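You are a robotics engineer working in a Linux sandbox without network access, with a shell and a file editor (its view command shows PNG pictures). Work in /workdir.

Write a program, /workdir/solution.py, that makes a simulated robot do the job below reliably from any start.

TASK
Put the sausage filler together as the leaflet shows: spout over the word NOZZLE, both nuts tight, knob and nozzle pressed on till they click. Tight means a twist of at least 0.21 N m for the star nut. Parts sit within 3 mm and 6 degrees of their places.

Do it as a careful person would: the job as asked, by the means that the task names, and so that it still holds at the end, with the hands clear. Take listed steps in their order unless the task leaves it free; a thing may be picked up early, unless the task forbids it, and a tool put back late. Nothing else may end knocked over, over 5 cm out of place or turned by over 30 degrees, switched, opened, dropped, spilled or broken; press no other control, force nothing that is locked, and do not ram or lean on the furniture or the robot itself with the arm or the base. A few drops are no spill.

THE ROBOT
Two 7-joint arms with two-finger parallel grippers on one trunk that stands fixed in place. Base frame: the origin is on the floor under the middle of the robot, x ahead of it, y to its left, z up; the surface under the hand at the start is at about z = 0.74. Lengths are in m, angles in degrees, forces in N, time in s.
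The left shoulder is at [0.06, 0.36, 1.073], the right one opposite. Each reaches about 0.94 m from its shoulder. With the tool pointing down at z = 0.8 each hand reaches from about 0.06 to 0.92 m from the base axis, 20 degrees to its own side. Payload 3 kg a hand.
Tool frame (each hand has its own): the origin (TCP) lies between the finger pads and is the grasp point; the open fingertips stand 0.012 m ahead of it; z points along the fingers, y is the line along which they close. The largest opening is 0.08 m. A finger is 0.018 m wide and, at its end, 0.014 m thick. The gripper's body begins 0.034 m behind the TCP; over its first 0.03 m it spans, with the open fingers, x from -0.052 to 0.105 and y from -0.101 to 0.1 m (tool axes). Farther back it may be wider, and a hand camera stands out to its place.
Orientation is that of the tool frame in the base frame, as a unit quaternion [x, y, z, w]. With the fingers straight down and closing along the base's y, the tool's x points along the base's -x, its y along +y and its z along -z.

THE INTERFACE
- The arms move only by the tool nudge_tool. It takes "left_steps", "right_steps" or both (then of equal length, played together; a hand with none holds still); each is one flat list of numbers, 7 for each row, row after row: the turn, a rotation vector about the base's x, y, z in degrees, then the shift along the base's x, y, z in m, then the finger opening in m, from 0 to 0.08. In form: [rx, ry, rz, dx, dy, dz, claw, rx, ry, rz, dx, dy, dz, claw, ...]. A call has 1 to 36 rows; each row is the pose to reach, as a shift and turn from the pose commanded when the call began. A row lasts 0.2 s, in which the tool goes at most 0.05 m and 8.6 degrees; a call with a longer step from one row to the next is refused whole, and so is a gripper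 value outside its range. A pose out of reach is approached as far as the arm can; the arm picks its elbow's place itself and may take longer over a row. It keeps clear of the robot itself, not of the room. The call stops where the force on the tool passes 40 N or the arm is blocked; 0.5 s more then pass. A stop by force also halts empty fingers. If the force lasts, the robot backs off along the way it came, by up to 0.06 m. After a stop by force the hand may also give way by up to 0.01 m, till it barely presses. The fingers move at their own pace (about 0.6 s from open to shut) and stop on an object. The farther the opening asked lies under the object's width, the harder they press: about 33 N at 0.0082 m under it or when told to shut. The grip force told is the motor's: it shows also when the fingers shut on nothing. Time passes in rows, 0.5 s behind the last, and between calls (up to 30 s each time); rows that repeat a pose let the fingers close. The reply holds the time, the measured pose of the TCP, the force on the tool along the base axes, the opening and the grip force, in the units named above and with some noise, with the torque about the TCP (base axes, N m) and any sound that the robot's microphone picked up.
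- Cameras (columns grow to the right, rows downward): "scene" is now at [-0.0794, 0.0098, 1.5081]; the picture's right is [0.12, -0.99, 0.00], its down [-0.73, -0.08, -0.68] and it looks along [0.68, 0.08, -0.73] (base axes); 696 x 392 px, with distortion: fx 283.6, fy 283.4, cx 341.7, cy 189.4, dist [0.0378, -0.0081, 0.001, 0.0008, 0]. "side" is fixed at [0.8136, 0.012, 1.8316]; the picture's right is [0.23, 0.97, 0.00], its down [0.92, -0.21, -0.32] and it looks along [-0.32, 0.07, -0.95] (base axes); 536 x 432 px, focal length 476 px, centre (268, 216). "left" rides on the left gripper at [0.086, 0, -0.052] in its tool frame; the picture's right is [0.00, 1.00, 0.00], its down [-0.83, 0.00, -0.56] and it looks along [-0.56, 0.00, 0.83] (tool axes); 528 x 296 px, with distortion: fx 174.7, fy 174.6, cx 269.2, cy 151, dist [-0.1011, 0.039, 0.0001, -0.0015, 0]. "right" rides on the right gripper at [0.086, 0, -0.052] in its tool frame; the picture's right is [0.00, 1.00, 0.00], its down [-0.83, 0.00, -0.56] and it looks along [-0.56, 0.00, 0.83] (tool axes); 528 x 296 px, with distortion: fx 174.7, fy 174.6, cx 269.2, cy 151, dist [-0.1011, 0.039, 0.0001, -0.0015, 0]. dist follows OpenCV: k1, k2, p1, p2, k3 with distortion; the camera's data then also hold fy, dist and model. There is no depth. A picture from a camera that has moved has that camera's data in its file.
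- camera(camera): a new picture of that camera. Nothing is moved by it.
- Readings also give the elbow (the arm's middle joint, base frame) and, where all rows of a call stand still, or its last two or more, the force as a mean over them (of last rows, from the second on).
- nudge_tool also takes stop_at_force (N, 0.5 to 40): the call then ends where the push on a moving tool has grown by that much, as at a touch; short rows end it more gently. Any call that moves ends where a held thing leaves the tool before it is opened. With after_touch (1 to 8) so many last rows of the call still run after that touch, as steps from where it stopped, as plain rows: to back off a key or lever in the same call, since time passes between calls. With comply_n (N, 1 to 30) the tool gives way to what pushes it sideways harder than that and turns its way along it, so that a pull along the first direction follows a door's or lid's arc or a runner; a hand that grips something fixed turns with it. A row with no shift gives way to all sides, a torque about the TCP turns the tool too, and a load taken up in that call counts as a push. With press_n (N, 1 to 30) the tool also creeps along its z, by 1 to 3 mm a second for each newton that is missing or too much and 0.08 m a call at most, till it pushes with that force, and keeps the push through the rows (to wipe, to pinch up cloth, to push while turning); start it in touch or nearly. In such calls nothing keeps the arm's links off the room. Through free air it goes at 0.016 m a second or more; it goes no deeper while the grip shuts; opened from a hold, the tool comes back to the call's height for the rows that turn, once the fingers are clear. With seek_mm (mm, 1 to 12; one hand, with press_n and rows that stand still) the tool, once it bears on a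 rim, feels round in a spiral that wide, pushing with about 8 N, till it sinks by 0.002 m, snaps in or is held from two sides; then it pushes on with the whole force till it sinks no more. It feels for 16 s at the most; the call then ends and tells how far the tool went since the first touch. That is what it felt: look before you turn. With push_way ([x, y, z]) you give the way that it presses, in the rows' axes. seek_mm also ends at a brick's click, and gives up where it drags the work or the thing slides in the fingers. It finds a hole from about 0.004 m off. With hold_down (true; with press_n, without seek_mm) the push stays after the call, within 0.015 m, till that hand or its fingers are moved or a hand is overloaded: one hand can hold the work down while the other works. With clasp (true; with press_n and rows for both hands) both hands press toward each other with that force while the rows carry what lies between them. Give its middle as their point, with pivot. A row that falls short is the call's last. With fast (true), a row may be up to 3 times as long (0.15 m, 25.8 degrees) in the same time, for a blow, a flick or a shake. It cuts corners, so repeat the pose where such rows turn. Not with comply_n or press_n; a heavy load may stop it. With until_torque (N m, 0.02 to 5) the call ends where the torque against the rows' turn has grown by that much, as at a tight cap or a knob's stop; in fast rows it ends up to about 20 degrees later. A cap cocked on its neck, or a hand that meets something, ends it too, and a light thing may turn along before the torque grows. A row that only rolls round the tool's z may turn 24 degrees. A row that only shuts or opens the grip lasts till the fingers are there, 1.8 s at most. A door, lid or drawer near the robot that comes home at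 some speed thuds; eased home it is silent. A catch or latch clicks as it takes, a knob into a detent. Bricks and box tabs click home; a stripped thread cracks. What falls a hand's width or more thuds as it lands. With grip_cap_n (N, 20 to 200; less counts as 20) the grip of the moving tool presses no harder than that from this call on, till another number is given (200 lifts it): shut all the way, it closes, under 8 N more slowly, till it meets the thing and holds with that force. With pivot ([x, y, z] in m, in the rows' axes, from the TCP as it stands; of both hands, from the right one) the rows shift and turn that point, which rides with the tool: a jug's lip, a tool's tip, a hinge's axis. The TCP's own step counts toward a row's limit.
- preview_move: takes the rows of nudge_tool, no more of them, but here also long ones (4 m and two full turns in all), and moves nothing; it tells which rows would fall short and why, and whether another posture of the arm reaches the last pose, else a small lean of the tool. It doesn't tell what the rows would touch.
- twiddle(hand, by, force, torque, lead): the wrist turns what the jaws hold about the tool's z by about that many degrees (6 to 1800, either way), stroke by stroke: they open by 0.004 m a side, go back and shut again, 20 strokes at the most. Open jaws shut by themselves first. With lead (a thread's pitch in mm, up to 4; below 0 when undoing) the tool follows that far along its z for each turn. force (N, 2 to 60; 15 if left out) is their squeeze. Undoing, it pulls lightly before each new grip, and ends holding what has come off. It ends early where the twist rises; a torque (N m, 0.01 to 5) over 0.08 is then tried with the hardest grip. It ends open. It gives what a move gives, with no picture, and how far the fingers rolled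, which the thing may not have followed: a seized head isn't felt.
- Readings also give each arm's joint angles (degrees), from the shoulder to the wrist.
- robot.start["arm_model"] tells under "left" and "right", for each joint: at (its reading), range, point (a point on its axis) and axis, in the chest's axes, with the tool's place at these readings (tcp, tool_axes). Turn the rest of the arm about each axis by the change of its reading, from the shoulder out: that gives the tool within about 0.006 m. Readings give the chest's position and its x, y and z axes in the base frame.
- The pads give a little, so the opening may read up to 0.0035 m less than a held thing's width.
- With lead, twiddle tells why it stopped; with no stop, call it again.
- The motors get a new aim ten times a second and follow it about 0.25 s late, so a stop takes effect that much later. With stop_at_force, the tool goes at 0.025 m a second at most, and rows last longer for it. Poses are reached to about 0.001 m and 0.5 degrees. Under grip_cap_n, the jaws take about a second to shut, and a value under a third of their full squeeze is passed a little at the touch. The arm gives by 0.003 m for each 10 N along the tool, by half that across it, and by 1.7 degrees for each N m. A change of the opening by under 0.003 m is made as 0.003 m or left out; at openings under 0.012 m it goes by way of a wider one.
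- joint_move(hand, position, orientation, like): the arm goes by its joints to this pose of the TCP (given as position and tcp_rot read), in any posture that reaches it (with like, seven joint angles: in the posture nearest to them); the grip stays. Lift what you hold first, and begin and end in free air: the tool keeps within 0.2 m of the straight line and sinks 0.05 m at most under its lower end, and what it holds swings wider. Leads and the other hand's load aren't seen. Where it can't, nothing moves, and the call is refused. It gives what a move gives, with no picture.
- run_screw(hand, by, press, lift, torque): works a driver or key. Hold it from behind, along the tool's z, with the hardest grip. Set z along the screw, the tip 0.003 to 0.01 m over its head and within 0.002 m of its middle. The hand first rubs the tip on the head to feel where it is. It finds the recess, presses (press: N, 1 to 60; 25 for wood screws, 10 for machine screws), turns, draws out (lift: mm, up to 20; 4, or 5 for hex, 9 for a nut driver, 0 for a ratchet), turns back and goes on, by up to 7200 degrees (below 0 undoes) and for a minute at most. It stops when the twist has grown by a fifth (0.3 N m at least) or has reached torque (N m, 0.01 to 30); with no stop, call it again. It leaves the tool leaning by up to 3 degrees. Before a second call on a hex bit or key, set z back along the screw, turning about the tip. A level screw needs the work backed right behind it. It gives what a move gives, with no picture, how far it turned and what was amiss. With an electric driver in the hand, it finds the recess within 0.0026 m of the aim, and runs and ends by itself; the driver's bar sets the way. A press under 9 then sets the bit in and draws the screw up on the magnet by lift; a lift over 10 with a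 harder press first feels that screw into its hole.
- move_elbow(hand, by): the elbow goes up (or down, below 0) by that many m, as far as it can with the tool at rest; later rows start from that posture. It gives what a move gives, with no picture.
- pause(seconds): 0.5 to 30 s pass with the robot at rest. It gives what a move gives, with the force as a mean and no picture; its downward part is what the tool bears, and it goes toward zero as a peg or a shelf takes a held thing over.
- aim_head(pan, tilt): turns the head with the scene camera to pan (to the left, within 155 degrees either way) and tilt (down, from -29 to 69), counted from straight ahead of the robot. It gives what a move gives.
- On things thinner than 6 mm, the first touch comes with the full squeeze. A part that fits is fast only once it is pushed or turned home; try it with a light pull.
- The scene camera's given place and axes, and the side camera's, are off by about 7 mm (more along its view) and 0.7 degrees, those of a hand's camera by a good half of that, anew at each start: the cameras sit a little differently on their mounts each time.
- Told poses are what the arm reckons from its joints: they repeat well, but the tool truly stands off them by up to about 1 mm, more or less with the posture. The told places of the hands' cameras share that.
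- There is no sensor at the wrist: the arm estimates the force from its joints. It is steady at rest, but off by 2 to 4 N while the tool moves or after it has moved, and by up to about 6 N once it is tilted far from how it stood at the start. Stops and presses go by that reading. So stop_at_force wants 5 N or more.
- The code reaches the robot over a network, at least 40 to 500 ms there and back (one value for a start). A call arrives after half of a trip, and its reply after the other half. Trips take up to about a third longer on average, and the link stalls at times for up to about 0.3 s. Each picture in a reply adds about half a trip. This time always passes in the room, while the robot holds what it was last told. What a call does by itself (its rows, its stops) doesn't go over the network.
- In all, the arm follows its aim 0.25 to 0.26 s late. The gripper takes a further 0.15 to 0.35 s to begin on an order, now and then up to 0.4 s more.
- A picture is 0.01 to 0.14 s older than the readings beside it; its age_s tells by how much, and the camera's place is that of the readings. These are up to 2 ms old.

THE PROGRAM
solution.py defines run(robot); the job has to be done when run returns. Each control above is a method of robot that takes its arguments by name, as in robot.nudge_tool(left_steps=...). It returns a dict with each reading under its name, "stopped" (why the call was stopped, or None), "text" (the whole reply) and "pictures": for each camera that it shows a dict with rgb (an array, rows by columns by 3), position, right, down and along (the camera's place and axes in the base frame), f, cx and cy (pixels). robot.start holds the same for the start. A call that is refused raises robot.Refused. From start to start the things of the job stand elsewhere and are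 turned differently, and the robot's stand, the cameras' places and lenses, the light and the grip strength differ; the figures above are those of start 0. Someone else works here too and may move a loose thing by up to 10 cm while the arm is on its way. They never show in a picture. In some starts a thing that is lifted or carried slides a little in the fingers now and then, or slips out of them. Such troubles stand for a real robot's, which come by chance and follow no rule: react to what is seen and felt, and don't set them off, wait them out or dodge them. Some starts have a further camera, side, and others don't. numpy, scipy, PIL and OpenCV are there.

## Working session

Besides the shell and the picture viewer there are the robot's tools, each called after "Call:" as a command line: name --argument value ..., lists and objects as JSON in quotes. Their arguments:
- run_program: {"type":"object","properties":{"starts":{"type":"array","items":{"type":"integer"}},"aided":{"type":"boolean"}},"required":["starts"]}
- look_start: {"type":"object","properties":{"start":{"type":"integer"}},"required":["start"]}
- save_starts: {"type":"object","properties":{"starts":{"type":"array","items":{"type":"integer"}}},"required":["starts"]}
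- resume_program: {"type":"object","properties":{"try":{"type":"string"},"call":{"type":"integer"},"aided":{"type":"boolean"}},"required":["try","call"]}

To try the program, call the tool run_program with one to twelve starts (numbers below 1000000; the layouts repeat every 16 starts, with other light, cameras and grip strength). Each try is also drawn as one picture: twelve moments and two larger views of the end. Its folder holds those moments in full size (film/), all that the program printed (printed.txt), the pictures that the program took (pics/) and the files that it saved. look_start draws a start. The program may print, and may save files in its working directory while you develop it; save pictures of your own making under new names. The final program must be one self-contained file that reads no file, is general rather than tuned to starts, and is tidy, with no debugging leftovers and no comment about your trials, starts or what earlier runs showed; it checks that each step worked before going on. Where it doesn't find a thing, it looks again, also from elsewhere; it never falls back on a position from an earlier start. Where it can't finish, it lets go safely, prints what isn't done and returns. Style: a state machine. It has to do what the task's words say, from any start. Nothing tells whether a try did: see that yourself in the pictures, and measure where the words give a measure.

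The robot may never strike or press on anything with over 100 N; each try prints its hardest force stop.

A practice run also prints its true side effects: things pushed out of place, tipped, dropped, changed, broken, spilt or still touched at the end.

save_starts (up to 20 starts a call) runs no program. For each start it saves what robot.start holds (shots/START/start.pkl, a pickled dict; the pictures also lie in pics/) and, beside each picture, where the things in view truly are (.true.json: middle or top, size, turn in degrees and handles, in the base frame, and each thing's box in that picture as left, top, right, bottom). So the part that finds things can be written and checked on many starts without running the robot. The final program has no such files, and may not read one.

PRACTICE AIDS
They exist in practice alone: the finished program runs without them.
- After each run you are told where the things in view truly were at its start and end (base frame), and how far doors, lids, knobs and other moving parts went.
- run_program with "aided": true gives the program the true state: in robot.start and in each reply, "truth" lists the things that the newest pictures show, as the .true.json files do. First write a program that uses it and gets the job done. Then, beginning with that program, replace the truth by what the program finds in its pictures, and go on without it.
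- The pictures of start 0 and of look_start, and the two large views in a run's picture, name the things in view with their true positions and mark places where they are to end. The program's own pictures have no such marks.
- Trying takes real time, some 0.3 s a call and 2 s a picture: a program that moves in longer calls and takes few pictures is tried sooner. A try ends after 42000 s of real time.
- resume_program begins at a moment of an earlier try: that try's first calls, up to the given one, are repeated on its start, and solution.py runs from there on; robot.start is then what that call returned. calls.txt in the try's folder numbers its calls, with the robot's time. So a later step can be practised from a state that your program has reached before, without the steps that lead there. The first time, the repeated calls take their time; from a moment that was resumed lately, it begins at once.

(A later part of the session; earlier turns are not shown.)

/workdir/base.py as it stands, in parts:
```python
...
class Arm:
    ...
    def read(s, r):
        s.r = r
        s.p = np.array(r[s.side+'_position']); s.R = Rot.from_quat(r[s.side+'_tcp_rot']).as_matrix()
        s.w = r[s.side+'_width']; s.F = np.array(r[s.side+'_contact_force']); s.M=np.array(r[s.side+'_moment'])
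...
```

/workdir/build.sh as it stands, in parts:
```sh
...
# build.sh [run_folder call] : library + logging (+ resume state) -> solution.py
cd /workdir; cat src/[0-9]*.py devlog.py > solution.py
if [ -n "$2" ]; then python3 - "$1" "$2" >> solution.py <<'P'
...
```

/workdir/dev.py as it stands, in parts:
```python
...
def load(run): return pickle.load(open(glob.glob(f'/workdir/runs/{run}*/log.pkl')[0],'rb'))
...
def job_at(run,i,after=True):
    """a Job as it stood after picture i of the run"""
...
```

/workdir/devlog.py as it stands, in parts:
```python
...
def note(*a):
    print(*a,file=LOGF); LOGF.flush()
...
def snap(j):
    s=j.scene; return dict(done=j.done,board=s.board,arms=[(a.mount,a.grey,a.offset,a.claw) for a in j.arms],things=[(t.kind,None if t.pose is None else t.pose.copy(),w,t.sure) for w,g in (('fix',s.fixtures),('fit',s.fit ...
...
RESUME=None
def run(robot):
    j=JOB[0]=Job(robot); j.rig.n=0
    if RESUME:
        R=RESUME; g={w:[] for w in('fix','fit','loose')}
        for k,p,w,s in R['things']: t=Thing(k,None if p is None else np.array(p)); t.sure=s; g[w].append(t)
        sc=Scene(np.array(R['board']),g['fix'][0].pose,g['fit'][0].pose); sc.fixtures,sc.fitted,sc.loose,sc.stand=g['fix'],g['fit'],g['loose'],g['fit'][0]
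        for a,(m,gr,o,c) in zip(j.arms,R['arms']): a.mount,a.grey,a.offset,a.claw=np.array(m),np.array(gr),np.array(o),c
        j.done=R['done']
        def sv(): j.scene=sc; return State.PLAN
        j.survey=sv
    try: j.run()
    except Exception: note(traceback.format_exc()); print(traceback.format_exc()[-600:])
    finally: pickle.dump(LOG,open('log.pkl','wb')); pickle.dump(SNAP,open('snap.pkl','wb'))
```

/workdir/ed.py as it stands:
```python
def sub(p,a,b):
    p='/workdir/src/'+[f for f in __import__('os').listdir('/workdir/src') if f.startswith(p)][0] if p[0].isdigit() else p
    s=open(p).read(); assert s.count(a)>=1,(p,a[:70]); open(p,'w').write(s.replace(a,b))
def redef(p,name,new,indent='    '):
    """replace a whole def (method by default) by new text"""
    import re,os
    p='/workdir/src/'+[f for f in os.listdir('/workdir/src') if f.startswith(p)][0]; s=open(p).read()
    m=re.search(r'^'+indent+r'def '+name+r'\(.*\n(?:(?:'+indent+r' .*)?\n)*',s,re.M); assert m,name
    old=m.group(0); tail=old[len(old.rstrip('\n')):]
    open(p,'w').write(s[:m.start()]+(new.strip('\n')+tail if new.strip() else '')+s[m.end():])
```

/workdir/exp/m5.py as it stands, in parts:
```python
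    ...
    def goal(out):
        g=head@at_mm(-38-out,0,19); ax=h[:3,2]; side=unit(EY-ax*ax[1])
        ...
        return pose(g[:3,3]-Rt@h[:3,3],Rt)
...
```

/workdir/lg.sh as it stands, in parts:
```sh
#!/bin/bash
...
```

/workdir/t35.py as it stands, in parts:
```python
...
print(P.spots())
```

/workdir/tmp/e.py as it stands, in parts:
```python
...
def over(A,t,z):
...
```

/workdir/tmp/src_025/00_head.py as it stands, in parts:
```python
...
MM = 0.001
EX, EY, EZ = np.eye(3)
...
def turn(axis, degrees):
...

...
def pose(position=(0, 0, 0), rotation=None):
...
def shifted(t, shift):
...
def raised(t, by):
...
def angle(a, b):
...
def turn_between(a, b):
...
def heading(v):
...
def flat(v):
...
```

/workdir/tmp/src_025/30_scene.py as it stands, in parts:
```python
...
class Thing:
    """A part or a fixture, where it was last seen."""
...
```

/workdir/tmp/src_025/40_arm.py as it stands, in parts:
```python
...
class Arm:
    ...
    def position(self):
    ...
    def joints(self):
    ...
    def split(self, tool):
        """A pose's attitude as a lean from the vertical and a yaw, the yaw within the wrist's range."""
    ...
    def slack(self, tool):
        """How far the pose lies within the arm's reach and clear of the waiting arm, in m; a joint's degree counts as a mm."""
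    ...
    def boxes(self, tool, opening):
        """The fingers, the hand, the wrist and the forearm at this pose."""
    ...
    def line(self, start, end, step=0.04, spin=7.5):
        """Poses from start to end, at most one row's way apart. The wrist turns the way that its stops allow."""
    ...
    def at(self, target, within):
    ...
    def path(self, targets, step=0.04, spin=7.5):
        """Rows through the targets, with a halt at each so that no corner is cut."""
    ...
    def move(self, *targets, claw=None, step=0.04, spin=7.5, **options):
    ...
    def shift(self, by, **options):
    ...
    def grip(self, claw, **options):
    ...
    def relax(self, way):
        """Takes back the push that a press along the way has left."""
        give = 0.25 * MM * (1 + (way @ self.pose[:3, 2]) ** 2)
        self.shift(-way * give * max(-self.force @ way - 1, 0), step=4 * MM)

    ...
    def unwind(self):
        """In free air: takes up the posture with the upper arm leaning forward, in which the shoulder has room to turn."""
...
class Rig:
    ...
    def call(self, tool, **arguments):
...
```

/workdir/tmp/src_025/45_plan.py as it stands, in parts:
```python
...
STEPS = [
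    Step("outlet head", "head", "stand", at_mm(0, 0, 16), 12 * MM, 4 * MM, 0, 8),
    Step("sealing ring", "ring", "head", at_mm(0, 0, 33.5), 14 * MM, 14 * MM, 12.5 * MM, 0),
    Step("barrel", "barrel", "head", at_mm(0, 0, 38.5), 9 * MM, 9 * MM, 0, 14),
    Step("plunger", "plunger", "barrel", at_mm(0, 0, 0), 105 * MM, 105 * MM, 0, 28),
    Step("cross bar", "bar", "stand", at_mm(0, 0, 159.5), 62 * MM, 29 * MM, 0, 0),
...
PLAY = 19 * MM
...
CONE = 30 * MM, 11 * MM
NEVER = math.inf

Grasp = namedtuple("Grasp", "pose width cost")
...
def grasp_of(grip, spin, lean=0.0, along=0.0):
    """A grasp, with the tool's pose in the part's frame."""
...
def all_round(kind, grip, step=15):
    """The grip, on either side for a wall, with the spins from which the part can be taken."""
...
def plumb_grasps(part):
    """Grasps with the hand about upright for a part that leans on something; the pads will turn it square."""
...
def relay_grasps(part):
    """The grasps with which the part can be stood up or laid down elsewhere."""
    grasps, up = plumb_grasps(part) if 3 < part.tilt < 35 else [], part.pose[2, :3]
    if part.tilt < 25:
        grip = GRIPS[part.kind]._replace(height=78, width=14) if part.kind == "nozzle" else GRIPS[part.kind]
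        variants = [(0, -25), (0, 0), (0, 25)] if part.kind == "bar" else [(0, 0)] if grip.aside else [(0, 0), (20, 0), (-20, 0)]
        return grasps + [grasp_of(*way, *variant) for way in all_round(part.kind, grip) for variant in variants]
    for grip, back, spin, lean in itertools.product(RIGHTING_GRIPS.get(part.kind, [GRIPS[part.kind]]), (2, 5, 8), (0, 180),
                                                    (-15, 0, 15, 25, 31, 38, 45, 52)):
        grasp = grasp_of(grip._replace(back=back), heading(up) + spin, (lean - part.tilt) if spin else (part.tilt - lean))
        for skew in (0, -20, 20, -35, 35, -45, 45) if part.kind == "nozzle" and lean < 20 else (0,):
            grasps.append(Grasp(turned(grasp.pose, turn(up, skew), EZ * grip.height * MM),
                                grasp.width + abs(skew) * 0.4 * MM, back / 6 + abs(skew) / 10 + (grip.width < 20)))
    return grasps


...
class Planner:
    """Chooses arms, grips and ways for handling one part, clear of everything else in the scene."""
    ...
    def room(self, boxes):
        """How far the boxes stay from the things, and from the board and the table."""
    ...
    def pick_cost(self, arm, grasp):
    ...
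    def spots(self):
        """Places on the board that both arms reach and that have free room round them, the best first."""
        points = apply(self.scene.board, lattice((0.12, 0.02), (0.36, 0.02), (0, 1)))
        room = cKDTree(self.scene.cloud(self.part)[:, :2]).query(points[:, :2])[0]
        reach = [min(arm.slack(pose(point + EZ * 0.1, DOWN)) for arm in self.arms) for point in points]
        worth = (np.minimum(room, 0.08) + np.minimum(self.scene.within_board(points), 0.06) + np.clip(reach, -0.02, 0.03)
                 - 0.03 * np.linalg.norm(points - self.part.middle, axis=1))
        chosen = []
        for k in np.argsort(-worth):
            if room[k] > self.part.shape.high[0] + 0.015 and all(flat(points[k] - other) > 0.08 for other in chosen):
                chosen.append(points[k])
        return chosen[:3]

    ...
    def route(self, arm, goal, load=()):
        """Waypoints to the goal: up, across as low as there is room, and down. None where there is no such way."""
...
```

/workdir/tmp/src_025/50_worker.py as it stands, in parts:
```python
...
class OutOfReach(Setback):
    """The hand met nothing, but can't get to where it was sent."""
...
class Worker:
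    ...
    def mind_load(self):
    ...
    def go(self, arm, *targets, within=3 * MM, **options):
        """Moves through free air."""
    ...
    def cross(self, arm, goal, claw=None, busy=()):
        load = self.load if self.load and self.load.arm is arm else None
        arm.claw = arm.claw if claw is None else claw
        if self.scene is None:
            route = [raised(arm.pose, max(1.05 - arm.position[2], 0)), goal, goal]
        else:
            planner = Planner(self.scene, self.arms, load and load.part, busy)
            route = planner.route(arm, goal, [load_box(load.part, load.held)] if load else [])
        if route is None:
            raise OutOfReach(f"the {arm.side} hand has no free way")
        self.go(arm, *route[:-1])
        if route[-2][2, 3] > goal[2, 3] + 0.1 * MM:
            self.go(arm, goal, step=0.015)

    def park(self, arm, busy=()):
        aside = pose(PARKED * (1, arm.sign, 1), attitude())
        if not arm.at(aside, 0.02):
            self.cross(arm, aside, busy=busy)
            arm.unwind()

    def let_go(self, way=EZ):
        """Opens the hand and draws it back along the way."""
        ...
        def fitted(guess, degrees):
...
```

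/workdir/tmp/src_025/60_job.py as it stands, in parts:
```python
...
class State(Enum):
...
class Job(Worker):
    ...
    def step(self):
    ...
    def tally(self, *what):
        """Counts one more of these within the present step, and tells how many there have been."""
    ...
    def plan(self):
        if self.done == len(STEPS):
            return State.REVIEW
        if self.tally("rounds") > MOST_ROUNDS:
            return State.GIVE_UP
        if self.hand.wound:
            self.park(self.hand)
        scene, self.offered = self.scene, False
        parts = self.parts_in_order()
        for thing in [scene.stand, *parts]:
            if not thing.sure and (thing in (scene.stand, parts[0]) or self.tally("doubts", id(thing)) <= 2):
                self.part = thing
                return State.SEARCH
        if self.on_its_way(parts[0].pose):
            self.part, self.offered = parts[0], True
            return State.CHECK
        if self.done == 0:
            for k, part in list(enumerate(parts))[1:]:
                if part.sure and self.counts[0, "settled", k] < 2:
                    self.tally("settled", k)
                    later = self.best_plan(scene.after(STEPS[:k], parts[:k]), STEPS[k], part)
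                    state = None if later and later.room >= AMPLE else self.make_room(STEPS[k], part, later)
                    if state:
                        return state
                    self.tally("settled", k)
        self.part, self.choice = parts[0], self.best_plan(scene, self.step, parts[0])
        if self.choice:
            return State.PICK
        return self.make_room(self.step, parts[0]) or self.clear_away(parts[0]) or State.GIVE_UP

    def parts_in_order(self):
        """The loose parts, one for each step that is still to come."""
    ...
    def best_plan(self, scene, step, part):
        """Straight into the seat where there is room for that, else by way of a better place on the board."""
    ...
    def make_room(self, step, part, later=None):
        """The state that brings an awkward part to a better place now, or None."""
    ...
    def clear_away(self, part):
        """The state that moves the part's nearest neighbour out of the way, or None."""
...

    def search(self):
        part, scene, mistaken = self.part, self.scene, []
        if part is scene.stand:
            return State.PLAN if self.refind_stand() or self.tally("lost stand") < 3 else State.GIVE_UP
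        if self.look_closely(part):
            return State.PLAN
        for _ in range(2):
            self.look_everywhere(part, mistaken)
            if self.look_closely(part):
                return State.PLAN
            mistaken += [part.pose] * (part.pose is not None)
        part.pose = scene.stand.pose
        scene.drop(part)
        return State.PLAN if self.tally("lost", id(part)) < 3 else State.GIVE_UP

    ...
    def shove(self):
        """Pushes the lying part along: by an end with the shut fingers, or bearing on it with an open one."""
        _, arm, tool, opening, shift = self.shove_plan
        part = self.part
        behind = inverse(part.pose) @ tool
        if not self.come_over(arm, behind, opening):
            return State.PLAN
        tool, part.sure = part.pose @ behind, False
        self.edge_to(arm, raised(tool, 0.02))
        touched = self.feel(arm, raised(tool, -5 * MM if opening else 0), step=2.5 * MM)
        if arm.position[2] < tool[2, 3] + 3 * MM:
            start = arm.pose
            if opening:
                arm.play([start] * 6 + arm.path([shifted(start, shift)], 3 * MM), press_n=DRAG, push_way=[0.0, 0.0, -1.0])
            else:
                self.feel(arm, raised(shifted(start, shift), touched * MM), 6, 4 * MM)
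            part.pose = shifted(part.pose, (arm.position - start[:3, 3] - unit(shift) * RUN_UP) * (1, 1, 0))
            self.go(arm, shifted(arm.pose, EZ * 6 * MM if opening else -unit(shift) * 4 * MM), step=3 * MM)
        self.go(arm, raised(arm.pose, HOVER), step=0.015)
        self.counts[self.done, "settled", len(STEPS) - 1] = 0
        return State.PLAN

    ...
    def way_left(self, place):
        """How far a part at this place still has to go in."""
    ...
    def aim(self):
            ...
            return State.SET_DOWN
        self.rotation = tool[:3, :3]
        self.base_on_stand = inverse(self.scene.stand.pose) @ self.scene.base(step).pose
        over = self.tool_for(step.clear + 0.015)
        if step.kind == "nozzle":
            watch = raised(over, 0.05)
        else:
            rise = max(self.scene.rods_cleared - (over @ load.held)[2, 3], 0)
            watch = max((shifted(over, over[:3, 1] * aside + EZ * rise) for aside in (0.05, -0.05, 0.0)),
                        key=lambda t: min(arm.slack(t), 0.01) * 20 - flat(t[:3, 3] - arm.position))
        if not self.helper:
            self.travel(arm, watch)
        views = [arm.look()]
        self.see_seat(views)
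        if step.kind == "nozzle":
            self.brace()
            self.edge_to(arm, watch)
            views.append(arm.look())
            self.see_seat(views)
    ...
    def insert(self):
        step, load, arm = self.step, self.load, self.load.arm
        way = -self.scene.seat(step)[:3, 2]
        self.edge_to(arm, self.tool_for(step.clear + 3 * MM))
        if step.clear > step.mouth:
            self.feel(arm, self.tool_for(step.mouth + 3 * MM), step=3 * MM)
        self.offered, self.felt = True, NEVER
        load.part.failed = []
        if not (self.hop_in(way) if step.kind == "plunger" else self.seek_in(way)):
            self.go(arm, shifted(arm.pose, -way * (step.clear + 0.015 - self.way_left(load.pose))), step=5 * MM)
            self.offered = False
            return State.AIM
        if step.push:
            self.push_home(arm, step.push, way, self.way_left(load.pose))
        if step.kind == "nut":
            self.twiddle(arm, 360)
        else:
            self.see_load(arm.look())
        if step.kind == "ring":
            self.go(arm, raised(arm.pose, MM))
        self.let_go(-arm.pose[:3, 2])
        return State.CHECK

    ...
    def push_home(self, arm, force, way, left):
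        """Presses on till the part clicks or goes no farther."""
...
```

```bash
cd /workdir && awk '$1>=330 && $1<=343' runs/025_start2/joints.txt; export OMP_NUM_THREADS=1; python3 - <<'E'
import glob,re,numpy as np
# all moments with j6<20 in run 025
for d in sorted(glob.glob('/workdir/runs/025_start*')):
    rows=[]
    for l in open(d+'/joints.txt'):
        if l.startswith('wall'): continue
        v=re.sub(r'[\[\]]',' ',l).split()
        j=list(map(int,v[5:12]))
        if j[5]<22 and int(v[0])<(345 if d.endswith('t2') else 9999): rows.append((int(v[0]),v[1],j[4],j[5]))
    print(d[-7:],len(rows),rows[::max(1,len(rows)//7)])
E
```

```text
330 r [ 0.621 -0.58   1.069] [  4  11 -27 106   5  64 -26] [ 0.19 -0.39  1.37]
331 l [0.391 0.1   0.911] [-40 -40  80 161 -62 -11 -30] [-0.03  0.18  1.33]
332 l [ 0.33  -0.03   0.868] [-39 -40 104 147 -66  12 -41] [-0.06  0.16  1.3 ]
334 l [ 0.33  -0.03   0.828] [-44 -48 110 144 -66   7 -36] [-0.07  0.13  1.26]
336 l [ 0.33  -0.028  0.792] [-46 -55 114 142 -65   2 -31] [-0.08  0.11  1.23]
338 l [ 0.329 -0.029  0.794] [-49 -51 115 142 -65   4 -34] [-0.06  0.11  1.24]
339 l [ 0.33  -0.03   0.793] [-49 -52 115 142 -65   4 -34] [-0.06  0.11  1.24]
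340 l [ 0.33  -0.029  0.768] [-50 -57 118 140 -64   2 -31] [-0.07  0.09  1.22]
341 l [ 0.33  -0.029  0.768] [-50 -57 118 140 -64   2 -31] [-0.07  0.09  1.22]
342 l [ 0.33  -0.029  0.808] [-48 -48 114 143 -64   6 -36] [-0.06  0.12  1.26]
start10 64 [(75, 'l', 3, 18), (95, 'l', -2, 21), (113, 'l', -35, 1), (126, 'l', 7, 0), (405, 'r', 27, 2), (429, 'l', -19, 16), (514, 'r', 18, 2), (552, 'r', 135, 11)]
start11 88 [(40, 'r', -19, 10), (69, 'l', 1, 19), (124, 'l', 4, 7), (298, 'l', -16, 16), (383, 'r', -3, 18), (499, 'r', 2, 10), (588, 'l', -84, 21), (609, 'l', -34, -7)]
start12 30 [(53, 'l', 2, 18), (87, 'l', -29, 9), (91, 'l', -29, 4), (99, 'l', 1, 9), (132, 'l', -1, 19), (446, 'r', -6, 18), (490, 'r', 0, 16), (495, 'r', 0, 19)]
start13 43 [(100, 'l', -32, 21), (115, 'l', -2, 20), (357, 'r', -6, 10), (622, 'r', -10, 15), (657, 'r', -36, -10), (669, 'r', -30, 10), (678, 'r', -28, 7), (685, 'r', -28, 11)]
start14 44 [(84, 'l', -26, 20), (90, 'l', -27, 21), (100, 'l', -2, 15), (133, 'l', 14, -12), (387, 'l', -20, 20), (552, 'r', -22, 9), (561, 'r', -22, 3), (569, 'r', -21, 4)]
start15 43 [(85, 'l', 9, 20), (120, 'l', -23, 12), (130, 'l', 1, 8), (279, 'r', -8, 7), (321, 'r', 4, 8), (357, 'l', 0, 16), (393, 'r', -1, 18), (401, 'r', -2, 14)]
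_start2 58 [(54, 'l', 1, 18), (95, 'r', -33, 13), (139, 'l', 0, 20), (228, 'r', -11, 20), (273, 'r', -20, 15), (310, 'r', 1, 17), (331, 'l', -62, -11), (342, 'l', -64, 6)]
_start3 37 [(92, 'l', 3, 21), (168, 'l', 18, 18), (338, 'r', 34, 16), (564, 'r', 1, 20), (628, 'r', -5, -12), (639, 'r', 22, 9), (646, 'r', 23, 5), (653, 'r', 22, 7)]
_start4 24 [(39, 'r', -41, 19), (45, 'r', -49, 6), (48, 'r', -52, 0), (51, 'r', -50, 6), (68, 'r', -11, 19), (71, 'r', -11, 16), (137, 'l', 2, 19), (141, 'l', 2, 16)]
_start6 55 [(109, 'l', -34, 20), (116, 'l', -35, 20), (152, 'l', 4, 11), (162, 'l', 3, -1), (325, 'r', 10, 18), (392, 'r', 16, 21), (666, 'l', -74, 7), (676, 'l', -89, 4)]
_start7 53 [(111, 'l', -26, 20), (123, 'l', -3, 12), (498, 'r', -5, 7), (524, 'r', -10, 16), (562, 'r', -12, 16), (589, 'r', 17, 17), (630, 'l', -75, 8), (639, 'l', -70, 10)]
_start8 66 [(73, 'l', 0, 20), (229, 'r', -11, 18), (276, 'r', -8, 14), (343, 'r', 4, 16), (400, 'r', -6, 0), (594, 'l', -78, 9), (611, 'l', -36, 4), (623, 'l', -34, -1)]
```

```bash
cd /workdir && export OMP_NUM_THREADS=1; grep -c "at its end" runs/025_start*/log.txt | tr '\n' ' '; grep -h -o "out of reach, approached.*" runs/025_start{3,6,7,8,10,11,12,13,14,15}/log.txt | cut -c50-150 | head -20; grep -rn "preview" runs/0*/log.txt | head -3 | cut -c1-400; grep -l preview_move exp/* runs/*/solution.py | head -3; cat t34.py
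```

```text
runs/025_start10/log.txt:0 runs/025_start11/log.txt:0 runs/025_start12/log.txt:0 runs/025_start13/log.txt:0 runs/025_start14/log.txt:0 runs/025_start15/log.txt:0 runs/025_start2/log.txt:34 runs/025_start3/log.txt:0 runs/025_start4/log.txt:0 runs/025_start6/log.txt:0 runs/025_start7/log.txt:0 runs/025_start8/log.txt:0 ow 5 (row 5: the arm is stretched; short by 0.007 m and 4.0 degrees)
ow 1 (row 1: the arm is stretched; short by 0.006 m and 4.0 degrees)
ow 4 (row 4: the arm is stretched; short by 0.006 m and 0.0 degrees)
ow 16 (row 16: the arm would meet the other arm; short by 0.004 m and 0.0 degrees)
ow 1 (row 1: the arm would meet the robot's body; short by 0.0 m and 0.0 degrees)
runs/005_start0/log.txt:30:#30 preview right right hand would fall short: row 5 (row 5: the arm is stretched; short by 0.128 m and 0.0 degrees; no clear posture reaches the last pose from here)
runs/005_start0/log.txt:32:#31 preview right every row is in reach
runs/005_start0/log.txt:34:#32 preview right every row is in reach
exp/s2.py
exp/survey.py
runs/005_start0/solution.py
exec(open('/workdir/dev.py').read())
j=job_at('024_start7',97); L=load('024_start7'); part=[t for t in j.scene.loose if t.kind=='ring'][0]; j.scene.drop(part)
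vs=[V(L[i]) for i in (95,96,97)]; t0=time.time()
G=perched(part,np.r_[part.middle[:2],0.77],vs,j.scene); print(time.time()-t0)
for g in G:
    p,s=settle('ring',g,vs,j.scene.others(part)); print(apply(g,part.shape.middle),round(angle(g[:3,2],EZ)),'->',apply(p,part.shape.middle),round(angle(p[:3,2],EZ)),round(s,2))
    if g is G[0]: part.pose=p
part.sure=True
c=j.best_plan(j.scene,j.step,part); print(c and (c.arm.side,c.cost,c.direct,c.room,angle((part.pose@c.grasp.pose)[:3,2],-EZ),(part.pose@c.grasp.pose)[:3,3]))
```

```bash
cd /workdir && export OMP_NUM_THREADS=1; grep -n "preview" runs/005_start0/calls.txt | head -3; python3 - <<'E'
from ed import *
# --- arm: preview and joint moves
redef('40','play','''
    def stretch(self, poses):
        """As many of the first poses as one call can take."""
        here = self.pose
        return poses[:([turn_between(here, t) > 150 for t in poses[:36]] + [True]).index(True, 1)]

    def play(self, poses, **options):
        """Runs through the poses, as far as the arm follows them; tells why it stopped, or None."""
        while True:
            first = self.stretch(poses)
            stopped = self.rig.call("nudge_tool", **self.rows(first), **options)["stopped"]
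            if stopped or len(first) == len(poses) or not self.at(first[-1], 8 * MM):
                return stopped
            poses = self.line(self.pose, poses[len(first)]) + poses[len(first) + 1:]
''')
redef('40','shift','''
    def jams(self, targets):
        """Whether a joint would come to its end on setting out through the targets."""
        return "at its end" in self.rig.call("preview_move", **self.rows(self.stretch(self.path(targets))))["text"]
''')
sub('40','''        self.shift(-way * give * max(-self.force @ way - 1, 0), step=4 * MM)''','''        self.move(shifted(self.pose, -way * give * max(-self.force @ way - 1, 0)), step=4 * MM)''')
redef('40','unwind','''
    def swing(self, target):
        """Goes by the joints, through free air, into a posture in which they all have room to turn."""
        bearing = heading(target[:3, 3] - self.shoulder)
        like = [-self.sign * bearing - 10, 20, 10, 95, 0, 65, self.sign * (self.split(target)[1] - bearing)]
        return self.rig.call("joint_move", hand=self.side, position=(target[:3, 3] - self.offset).tolist(),
                             orientation=Rotation.from_matrix(target[:3, :3]).as_quat().tolist(),
                             like=[float(degrees) for degrees in like])["stopped"]
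''')
sub('50','''            self.cross(arm, aside, busy=busy)
            arm.unwind()
''','''            self.cross(arm, aside, busy=busy)
            if arm.wound or arm.joints[1] < 0:
                arm.swing(arm.pose)
''')
sub('50','''        self.go(arm, *route[:-1])
        if route[-2][2, 3] > goal[2, 3] + 0.1 * MM:
            self.go(arm, goal, step=0.015)
''','''        if self.scene and arm.jams(route[:-1]):
            self.swing_over(arm, route[-2])
        else:
            self.go(arm, *route[:-1])
        if route[-2][2, 3] > goal[2, 3] + 0.1 * MM:
            self.go(arm, goal, step=0.015)

    def swing_over(self, arm, goal):
        """Gets to a goal that needs another posture of the arm, changing to it high over everything."""
        def overhead(tool):
            tools = [raised(tool, max(self.scene.rods_cleared + rise - tool[2, 3], 0)) for rise in (0.2, 0.15, 0.1)]
            return next((high for high in tools if arm.slack(high) > 0.01), tools[-1])

        stopped = arm.move(overhead(arm.pose), step=0.025)
        self.mind_load()
        if stopped or arm.position[2] < self.scene.rods_cleared or arm.swing(overhead(goal)):
            raise OutOfReach(f"the {arm.side} arm can't change its posture")
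        self.go(arm, goal, step=0.025)
''')
# --- watch pose
sub('60','''            watch = max((shifted(over, over[:3, 1] * aside + EZ * rise) for aside in (0.05, -0.05, 0.0)),
                        key=lambda t: min(arm.slack(t), 0.01) * 20 - flat(t[:3, 3] - arm.position))
''','''            beside = [shifted(over, over[:3, 1] * aside + EZ * rise) for aside in (0.06, -0.06)]
            watch = min((t for t in beside if arm.slack(t) > 5 * MM), key=lambda t: flat(t[:3, 3] - arm.position),
                        default=raised(over, rise))
''')
# --- ease the brace before the fingers open
sub('60','''            self.push_home(arm, step.push, way, self.way_left(load.pose))
        if step.kind == "nut":''','''            self.push_home(arm, step.push, way, self.way_left(load.pose))
        if self.helper:
            self.helper.relax(-EZ)
        if step.kind == "nut":''')
# --- doubts and second looks
sub('60','''            if not thing.sure and (thing in (scene.stand, parts[0]) or self.tally("doubts", id(thing)) <= 2):''',
'''            if not thing.sure and (thing in (scene.stand, parts[0]) or self.tally("doubts", id(thing)) <= 2):''')
sub('60','''        self.counts[self.done, "settled", len(STEPS) - 1] = 0
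        return State.PLAN''','''        self.counts[self.done, "settled", len(STEPS) - 1] = 0
        return State.SEARCH''')
sub('60','''        return self.make_room(self.step, parts[0]) or self.clear_away(parts[0]) or State.GIVE_UP
''','''        return self.make_room(self.step, parts[0]) or self.clear_away(parts[0]) or self.look_again(parts[0])
''')
sub('60','''    def search(self):''','''    def look_again(self, part):
        """For a part that seems to offer no hold: it may lie a little otherwise than was thought."""
        self.part, part.sure = part, False
        return State.SEARCH if self.tally("no hold") <= 3 else State.GIVE_UP

    def search(self):''')
# --- more grasps
sub('45','plumb_grasps(part) if 3 < part.tilt < 35 else []','plumb_grasps(part) if 3 < part.tilt < 50 else []')
sub('45','''        return grasps + [grasp_of(*way, *variant) for way in all_round(part.kind, grip) for variant in variants]
''','''        if part.kind in ("nut", "knob"):
            grasps += [grasp_of(*way)._replace(cost=3) for way in all_round(part.kind, grip._replace(back=grip.back + 3.5))]
        return grasps + [grasp_of(*way, *variant) for way in all_round(part.kind, grip) for variant in variants]
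''')
sub('devlog.py','''    else:
        std=''','''    elif tool=='preview_move':
        if 'every row' not in r['text']: note(f"#{self.n} preview {r['text'][:260]}")
    else:
        std=''')
E
grep -n "\.shift(" src/*.py; python3 t35.py | grep -v slack; cat > t36.py <<'E'
exec(open('/workdir/dev.py').read())
L=load('025_start4'); j=job_at('025_start4',len(L)-1)
S=pickle.load(open('runs/025_start4/snap.pkl','rb')); s=S[max(S)]
g={w:[] for w in('fix','fit','loose')}
for k,p,w,su in s['things']: g[w].append(Thing(k,p))
sc=j.scene; sc.fixtures,sc.fitted,sc.loose,sc.stand=g['fix'],g['fit'],g['loose'],g['fit'][0]; j.done=s['done']
part=j.parts_in_order()[0]; print(part.kind,part.middle,part.tilt,sc.fitted[1].pose[:3,3],sorted(S))
c=j.best_plan(j.scene,j.step,part); print(c and (c.arm.side,c.cost,c.direct,c.room,angle((part.pose@c.grasp.pose)[:3,2],-EZ),(part.pose@c.grasp.pose)[:3,3],(part.pose@c.grasp.pose)[:3,1]))
P=Planner(sc,j.arms,part)
gs=relay_grasps(part); print(len(gs), sorted(round(P.pick_cost(j.arms[0],g),1) for g in gs)[:20])
print(sorted([round(P.room(j.arms[0].boxes(part.pose@g.pose,g.width+PLAY))[0]*1e3,1) for g in gs])[-20:])
E
python3 t36.py
```

```text
30:30 50.5 s preview_move
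31:31 50.8 s preview_move
32:32 51.0 s preview_move
nozzle [ 0.4254 -0.0627  0.7683] 95.5 0.05806642224579181
knob [0.4383 0.0151 0.7534] 6.30753270165646e-05 0.11327544528516234
nut [ 0.3132 -0.2191  0.7414] 0.00065864804952238 -0.011212027754511217
leaflet [ 0.7994 -0.0195  0.7425] 0.043746616104780825 -0.1543484386512344
bar rests [ 0.5697 -0.2487  0.7534] 0.0004643461295923128 0.0756255254088983
ring rests [0.394  0.2503 0.7534] 0.0015320037324330505 0.06918081842354809
holder [ 0.3948 -0.169   0.7534] 0.0009094693275338811 0.06961761527466506
fit left 10 [inf, inf, inf, inf, inf, inf, inf, inf]
fit right 10 [inf, inf, inf, inf, inf, inf, inf, inf]
relay left 40 [np.float64(6.2), np.float64(6.3), np.float64(6.3), np.float64(6.6), np.float64(6.7), np.float64(7.1), np.float64(7.8), np.float64(8.1)]
relay right 40 [np.float64(7.2), np.float64(7.3), np.float64(7.3), np.float64(7.6), np.float64(7.7), np.float64(8.1), np.float64(8.2), np.float64(9.0)]
[array([ 0.3853, -0.2705,  0.7534]), array([ 0.4653, -0.2505,  0.7534]), array([ 0.4852, -0.1304,  0.7534])]
ring [ 0.6405 -0.0261  0.8167] 36.59805859870222 [ 0.6449 -0.019   0.7695] [29, 38, 51, 59, 73, 121, 130, 156, 175]
('left', np.float64(14.873291894434395), False, np.float64(0.0030519096839620313), 0.0, array([ 0.6169, -0.0225,  0.838 ]), array([ 1.    ,  0.0073, -0.    ]))
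480 [np.float64(9.8), np.float64(10.0), np.float64(10.1), np.float64(14.9), np.float64(inf), np.float64(inf), np.float64(inf), np.float64(inf), np.float64(inf), np.float64(inf), np.float64(inf), np.float64(inf), np.float64(inf), np.float64(inf), np.float64(inf), np.float64(inf), np.float64(inf), np.float64(inf), np.float64(inf), np.float64(inf)]
[np.float64(-1.3), np.float64(-0.8), np.float64(-0.7), np.float64(-0.7), np.float64(-0.7), np.float64(-0.7), np.float64(-0.5), np.float64(-0.5), np.float64(-0.5), np.float64(-0.5), np.float64(-0.1), np.float64(0.3), np.float64(0.7), np.float64(1.5), np.float64(2.5), np.float64(2.5), np.float64(3.1), np.float64(3.1), np.float64(3.2), np.float64(3.2)]
```

```bash
cd /workdir && export OMP_NUM_THREADS=1; python3 - <<'E'
from ed import *
sub('60','self.tally("doubts", id(thing)) <= 2','self.tally("doubts", id(thing)) <= 4')
sub('devlog.py','''    if RESUME:
        R=RESUME;''','''    if RESUME:
        R=min(RESUME,key=lambda R:abs(R['time']-robot.start['time']))
        if R.get('stop'):
            _plan=j.plan
            j.plan=lambda: State.END if j.done>=R['stop'] else _plan()
        ''')
sub('devlog.py','''         g={w:[] for w in('fix','fit','loose')}
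        for k,p,w,s in R''','''        g={w:[] for w in('fix','fit','loose')}
        for k,p,w,s in R''')
E
cat > build.sh <<'E'
#!/bin/bash
# build.sh [run_folder:call[:stop_step] ...] : library + logging (+ resume states) -> solution.py
cd /workdir; cat src/[0-9]*.py devlog.py > solution.py
if [ -n "$1" ]; then python3 - "$@" >> solution.py <<'P'
import pickle,sys,glob,numpy as np
def c(x):
    if isinstance(x,np.ndarray): return x.tolist()
    if isinstance(x,(list,tuple)): return [c(y) for y in x]
    if isinstance(x,dict): return {k:c(v) for k,v in x.items()}
    return x.item() if isinstance(x,np.generic) else x
out=[]
for a in sys.argv[1:]:
    a=a.split(':'); d=glob.glob(f'/workdir/runs/{a[0]}')[0]
    S=pickle.load(open(d+'/snap.pkl','rb'))[int(a[1])]
    S['time']=[float(l.split()[1]) for l in open(d+'/calls.txt') if l.split()[0]==a[1]][0]; S['stop']=int(a[2]) if a[2:] else 0
    out.append(c(S))
print('RESUME=',out)
P
fi
python3 -c "import ast;ast.parse(open('solution.py').read())"
E
./build.sh 025_start2:329:6 025_start4:175:2 025_start15:446:8; grep -n -A8 "if RESUME" solution.py | cut -c1-150
```

```text
2674:    if RESUME:
2675-        R=min(RESUME,key=lambda R:abs(R['time']-robot.start['time']))
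2676-        if R.get('stop'):
2677-            _plan=j.plan
2678-            j.plan=lambda: State.END if j.done>=R['stop'] else _plan()
2679-        g={w:[] for w in('fix','fit','loose')}
2680-        for k,p,w,s in R['things']: t=Thing(k,None if p is None else np.array(p)); t.sure=s; g[w].append(t)
2681-        sc=Scene(np.array(R['board']),g['fix'][0].pose,g['fit'][0].pose); sc.fixtures,sc.fitted,sc.loose,sc.stand=g['fix'],g['fit'],g['loose'],g[
2682-        for a,(m,gr,o,c) in zip(j.arms,R['arms']): a.mount,a.grey,a.offset,a.claw=np.array(m),np.array(gr),np.array(o),c
```

Call:
resume_program --try "025_start2" --call 329 --aided true

```text
start 2: the program ran to its end; ended at 848 s after 127 calls; force stops 0; side effects: none; picture: runs/026_start2/film.png
truly, at the start (base frame, m): outlet head middle [0.499, 0.15, 0.775], turned -90.0 degrees; sealing ring middle [0.345, 0.15, 0.762], turned -90.0 degrees; filler barrel middle [0.438, 0.346, 0.804], turned 50.0 degrees; plunger middle [0.349, 0.297, 0.835], turned -80.0 degrees; cross bar middle [0.52, -0.35, 0.772], turned -90.0 degrees; guide bush middle [0.611, -0.383, 0.754], turned -89.0 degrees; star nut middle [0.349, -0.212, 0.763], turned 14.0 degrees; star nut middle [0.412, -0.386, 0.763], turned -6.0 degrees; plunger knob middle [0.533, -0.235, 0.767], turned 145.0 degrees; filling nozzle middle [0.438, -0.251, 0.763], turned -70.0 degrees; leaflet middle [0.737, -0.107, 0.873], turned -95.0 degrees; filler stand middle [0.495, -0.07, 0.846], turned -90.0 degrees; grey chopping board middle [0.435, -0.07, 0.753], turned -90.0 degrees
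truly, at the end (base frame, m): outlet head middle [0.484, -0.071, 0.791], turned -90.0 degrees; sealing ring middle [0.495, -0.07, 0.804], turned -120.0 degrees; filler barrel middle [0.495, -0.071, 0.859], turned 36.0 degrees; plunger middle [0.495, -0.071, 0.89], turned -97.0 degrees; cross bar middle [0.495, -0.07, 0.918], turned -90.0 degrees; guide bush middle [0.495, -0.071, 0.924], turned 32.0 degrees; star nut middle [0.349, -0.212, 0.763], turned 14.0 degrees; star nut middle [0.412, -0.386, 0.763], turned -6.0 degrees; plunger knob middle [0.533, -0.235, 0.767], turned 145.0 degrees; filling nozzle middle [0.436, -0.252, 0.763], turned -139.0 degrees; filler stand middle [0.495, -0.07, 0.846], turned -90.0 degrees; grey chopping board middle [0.435, -0.07, 0.753], turned -90.0 degrees; leaflet middle [0.737, -0.107, 0.873], turned -95.0 degrees
pick: the left hand met something
```

Call:
resume_program --try "025_start4" --call 175 --aided true

```text
start 4: the program ran to its end; ended at 594 s after 73 calls; force stops 0; side effects: none; picture: runs/027_start4/film.png
truly, at the start (base frame, m): outlet head middle [0.649, 0.2, 0.775], turned -90.0 degrees; sealing ring middle [0.495, 0.2, 0.762], turned -90.0 degrees; filler barrel middle [0.711, 0.298, 0.804], turned -172.0 degrees; plunger middle [0.584, 0.353, 0.835], turned -132.0 degrees; cross bar middle [0.67, -0.3, 0.772], turned -90.0 degrees; guide bush middle [0.588, -0.296, 0.762], turned -54.0 degrees; star nut middle [0.721, -0.267, 0.763], turned -8.0 degrees; star nut middle [0.572, -0.42, 0.763], turned 150.0 degrees; plunger knob middle [0.487, -0.027, 0.767], turned 4.0 degrees; filling nozzle middle [0.779, -0.064, 0.751], turned 4.0 degrees; grey chopping board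 middle [0.585, -0.02, 0.753], turned -90.0 degrees; filler stand middle [0.645, -0.02, 0.846], turned -90.0 degrees
truly, at the end (base frame, m): outlet head middle [0.635, -0.02, 0.791], turned -88.0 degrees; sealing ring middle [0.646, -0.019, 0.804], turned -176.0 degrees; filler barrel middle [0.711, 0.298, 0.804], turned -172.0 degrees; plunger middle [0.584, 0.353, 0.835], turned -132.0 degrees; cross bar middle [0.67, -0.3, 0.772], turned -90.0 degrees; guide bush middle [0.588, -0.296, 0.762], turned -54.0 degrees; star nut middle [0.721, -0.267, 0.763], turned -8.0 degrees; star nut middle [0.572, -0.42, 0.763], turned 150.0 degrees; plunger knob middle [0.487, -0.027, 0.767], turned 4.0 degrees; filling nozzle middle [0.788, -0.122, 0.751], turned 20.0 degrees; filler stand middle [0.645, -0.02, 0.846], turned -90.0 degrees; grey chopping board middle [0.585, -0.02, 0.753], turned -90.0 degrees; leaflet middle [0.897, 0.055, 0.873], turned -87.0 degrees
```

```bash
cd /workdir; python3 sm.py 026; python3 sm.py 027; ./lg.sh 026 0 62 | cut -c1-200 | head -70
```

```text
026_start2 | 5:bush/l/relay room50 lean52 !!the left hand met something RECOVER SEARCH:stand SEARCH:bush | 5:bush/r/relay room50 lean52 SET_DOWN SEARCH:bush | 5:bush/r room40 L(0.29 z0.9)
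027_start4 | 1:ring/l/relay room3 SET_DOWN SEARCH:ring | 1:ring/l room44 L(0.40 z1.7)
== PLAN step5 after call 0
== PICK step5 bush left direct=False cost15.9 room50 lean52 w28
#4 t649 nud l p[425.7 170.5 936.9] F[-1.8, -0.3, -0.9] w0.0468 the arm was blocked (arm near the robot's body); the commanded pose is now the measured one
!! SETBACK the left hand met something
== RECOVER step5 bush
#5 t652 nud l sf=15 p[426.1 172. 981.4] F[-2.0, -0.5, -2.2] w0.0468 
== PLAN step5 after call 5
== SEARCH step5 stand
[0]
[1]
[2]
[3]
[4]
[5]
[6]
[7]
[8]
[9]
[10]
[11] stand True [0.54, 0.54] [495.4 -71.1 751.9] yaw0.1 err[0. -1. 1.] tilt0/0 tyaw0.0
== PLAN step5 after call 43
== SEARCH step5 bush
[12]
[13]
[14] closely bush True 0.13 [349.1 -31.1 766.] ax[-0.999 0.018 -0.042] yaw163.6 err[0. -2. -0.] tilt92/90
== PLAN step5 after call 52
== PICK step5 bush right direct=False cost16.4 room50 lean52 w28
[15] follow bush [0.48, 0.48] [348.2 -30.8 765.9] ax[-0.999 -0.005 -0.034] yaw160.4 err[-1. -2. -0.] tilt92/90
[16] follow bush [0.52, 0.53] [348.4 -30.5 765.6] ax[-1. -0.01 -0.018] yaw165.5 err[-1. -2. -1.] tilt91/90
[17] follow bush [0.53, 0.53] [348.4 -30.6 764.9] ax[-1. -0.003 0.012] yaw-12.0 err[-1. -2. -1.] tilt89/90
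#62 t740 nud r sf=7.0 p[329.4 -30. 769.] F[0.9, -1.4, -0.9] w0.0465 
```

```bash
cd /workdir && head -12 runs/026_start2/joints.txt; awk '$1>=53 && $1<=75' runs/026_start2/joints.txt; grep -n "preview\|swing\| joi " runs/026_start2/log.txt | cut -c1-250; grep -h "robot's body" runs/0[12]*/log.txt | cut -c1-200 | head
```

```text
wall 5 704 cpu 1
2 r [ 0.62  -0.579  1.07 ] [  4  10 -27 107   5  64 -25] [ 0.19 -0.39  1.37]
4 l [0.426 0.17  0.937] [-34 -24  56 164 -64  -6 -30] [0.03 0.25 1.38]
5 l [0.426 0.172 0.981] [  2 -24  23 166 -48   7 -49] [-0.    0.33  1.39]
wall 5 745 cpu 18
7 l [0.437 0.268 1.046] [ 10 -14   2 135   4  79  10] [0.06 0.36 1.4 ]
10 l [0.486 0.261 1.042] [  6 -12   3 135  14  66  46] [0.07 0.35 1.4 ]
13 l [0.401 0.245 1.043] [ 21 -25   3 147 -11  68 -42] [0.   0.38 1.39]
16 l [0.502 0.022 1.045] [ 27  15  13 100  -6  85  -8] [0.19 0.27 1.36]
19 l [0.38  0.009 1.026] [ 28   1  13 122  16  76  35] [0.13 0.3  1.39]
22 l [0.372 0.049 1.058] [ 29 -18  16 140   6  58  40] [0.03 0.35 1.4 ]
25 l [0.619 0.58  1.07 ] [  0  10 -22 107   4  64 -24] [0.19 0.39 1.37]
54 r [ 0.331 -0.03   0.967] [ 56 -14   6 157 -83  44 -49] [ 0.06 -0.35  1.4 ]
56 r [ 0.329 -0.03   0.829] [  54   12    7  151 -104   46  -22] [ 0.14 -0.24  1.36]
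58 r [ 0.33  -0.03   0.794] [  54   19    7  149 -109   47  -16] [ 0.16 -0.21  1.35]
60 r [ 0.33  -0.029  0.794] [  54   18    7  148 -108   46  -17] [ 0.16 -0.21  1.35]
61 r [ 0.329 -0.03   0.794] [  54   18    7  148 -109   45  -16] [ 0.16 -0.21  1.35]
62 r [ 0.329 -0.03   0.769] [  54   23    7  146 -111   46  -13] [ 0.17 -0.19  1.33]
63 r [ 0.329 -0.03   0.769] [  54   23    7  146 -111   46  -13] [ 0.17 -0.19  1.33]
64 r [ 0.329 -0.03   0.809] [  53   15    7  150 -107   44  -19] [ 0.15 -0.22  1.36]
67 r [0.356 0.047 0.97 ] [105  -7 -50 148  47  17 -79] [ 0.12 -0.33  1.39]
68 r [0.356 0.048 0.833] [ 102   25  -46  138  102   31 -122] [ 0.08 -0.17  1.34]
70 r [0.356 0.048 0.794] [ 100   32  -44  136  109   35 -127] [ 0.08 -0.14  1.31]
72 r [0.356 0.048 0.774] [  99   36  -42  135  113   37 -129] [ 0.08 -0.12  1.29]
73 r [0.356 0.048 0.774] [  99   36  -42  135  113   37 -129] [ 0.08 -0.12  1.3 ]
74 r [0.356 0.048 0.774] [  99   36  -42  135  113   37 -129] [ 0.08 -0.12  1.3 ]
75 r [0.355 0.048 0.819] [ 101   27  -45  138  105   32 -124] [ 0.08 -0.16  1.33]
#519 t1259 nud r press_n=29.0 hold_down=True p[ 540.4  135.7 1004. ] F[-1.9, 0.6, 1.3] w0.0 right hand out of reach, approached as far as the arm can: row 1 (row 1: the arm would meet the robot's body
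#4 t649 nud l  p[425.7 170.5 936.9] F[-1.8, -0.3, -0.9] w0.0468 stopped in row 23 (left hand): the arm was blocked (arm near the robot's body); the commanded pose is now the measured one
```

View /workdir/runs/026_start2/film.png

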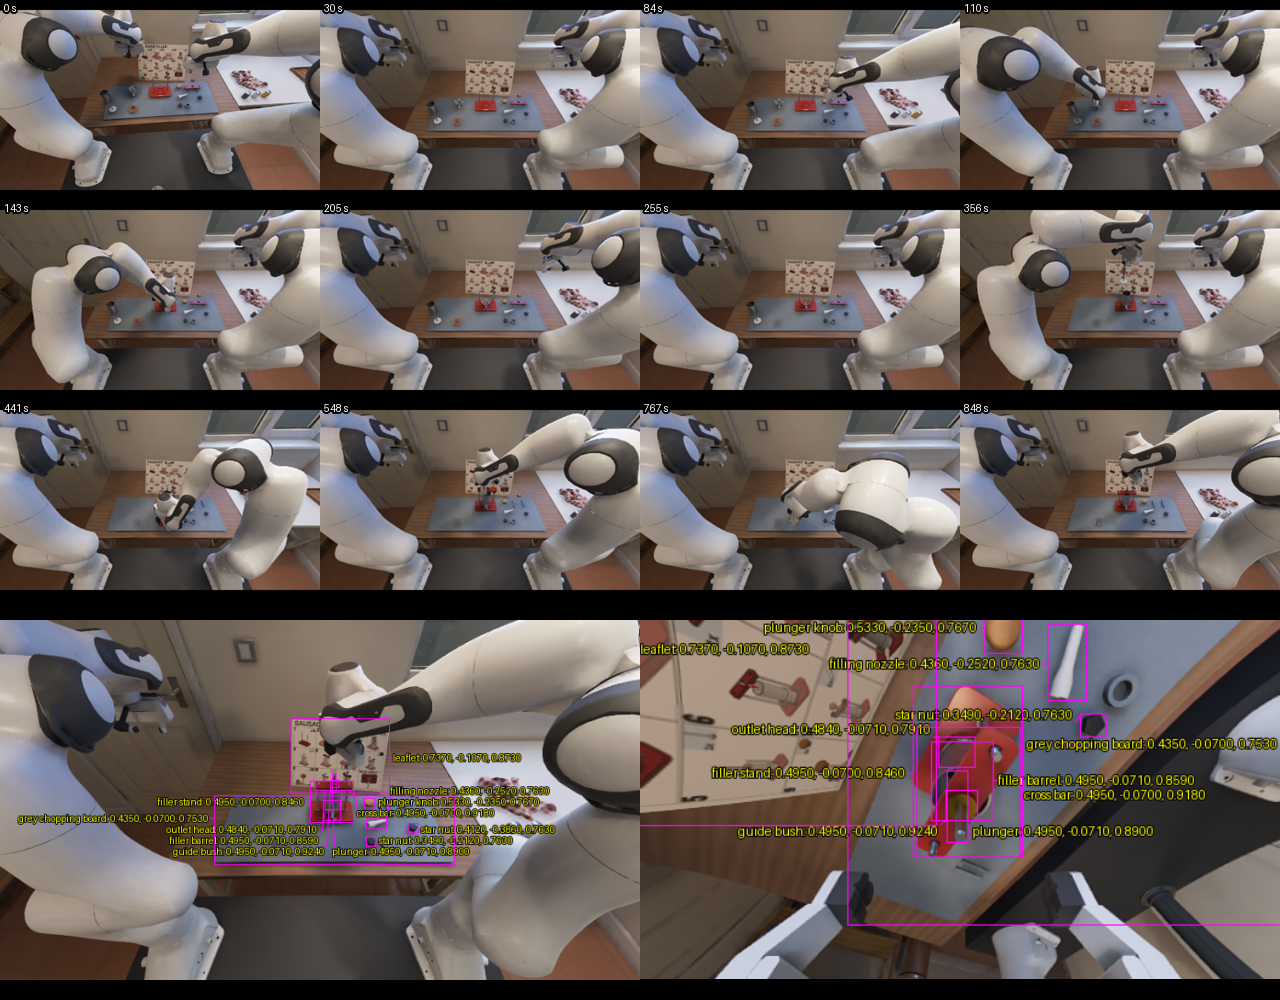

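```bash
cd /workdir && export OMP_NUM_THREADS=1; python3 - <<'E'
import glob,re,numpy as np,math
for d in sorted(glob.glob('/workdir/runs/025_start*')):
    rows=[]
    for l in open(d+'/joints.txt'):
        if l.startswith('wall'): continue
        v=re.sub(r'[\[\]]',' ',l).split()
        j=list(map(int,v[5:12]))
        if j[3]>=155 : rows.append((int(v[0]),v[1],j[3],v[2],v[3]))
    print(d[-7:],len(rows),sorted(rows,key=lambda r:-r[2])[:3])
# span as a function of j4 (Franka)
for j4 in (150,155,160,164,170):
    a=math.radians(j4); 
    # elbow offsets .0825
    p=np.array([0.0825,0.316]); q=np.array([-0.0825,0.384]); R=np.array([[math.cos(a),math.sin(a)],[-math.sin(a),math.cos(a)]])
    print(j4,np.linalg.norm(p+R@q))
E
```

```text
start10 41 [(57, 'r', 173, '0.34', '-0.306'), (61, 'r', 173, '0.341', '-0.291'), (353, 'r', 173, '0.357', '-0.299')]
start11 42 [(122, 'l', 169, '0.37', '0.258'), (196, 'l', 169, '0.318', '0.418'), (197, 'l', 169, '0.318', '0.418')]
start12 15 [(128, 'l', 166, '0.388', '0.248'), (130, 'l', 166, '0.389', '0.247'), (131, 'l', 166, '0.389', '0.247')]
start13 0 []
start14 8 [(211, 'l', 169, '0.382', '0.383'), (212, 'l', 169, '0.383', '0.383'), (208, 'l', 168, '0.383', '0.383')]
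start15 40 [(311, 'r', 169, '0.371', '-0.34'), (315, 'r', 169, '0.372', '-0.323'), (164, 'l', 167, '0.327', '0.365')]
_start2 30 [(177, 'l', 164, '0.35', '0.296'), (178, 'l', 164, '0.35', '0.296'), (173, 'l', 163, '0.35', '0.296')]
_start3 0 []
_start4 0 []
_start6 0 []
_start7 11 [(491, 'r', 165, '0.407', '-0.29'), (57, 'r', 164, '0.397', '-0.299'), (61, 'r', 164, '0.411', '-0.307')]
_start8 30 [(392, 'r', 172, '0.36', '-0.274'), (394, 'r', 171, '0.36', '-0.275'), (401, 'r', 171, '0.36', '-0.275')]
150 0.3468274752890518
155 0.31956845864655775
160 0.2918343187517061
164 0.26936798430575426
170 0.2353413182919276
```

```bash
cd /workdir && export OMP_NUM_THREADS=1; python3 - <<'E'
from ed import *
sub('45','''                 - 0.03 * np.linalg.norm(points - self.part.middle, axis=1))''','''                 - 0.03 * np.linalg.norm(points - self.part.middle, axis=1) - 0.3 * np.maximum(CRAMPED_X - points[:, 0], 0))''')
sub('45','''NEVER = math.inf
''','''# Nearer to the robot than this, a hand has little room to lean.
CRAMPED_X = 0.42
NEVER = math.inf
''')
E
./build.sh 025_start2:352:6 025_start15:446:8
```

```text
(no output)
```

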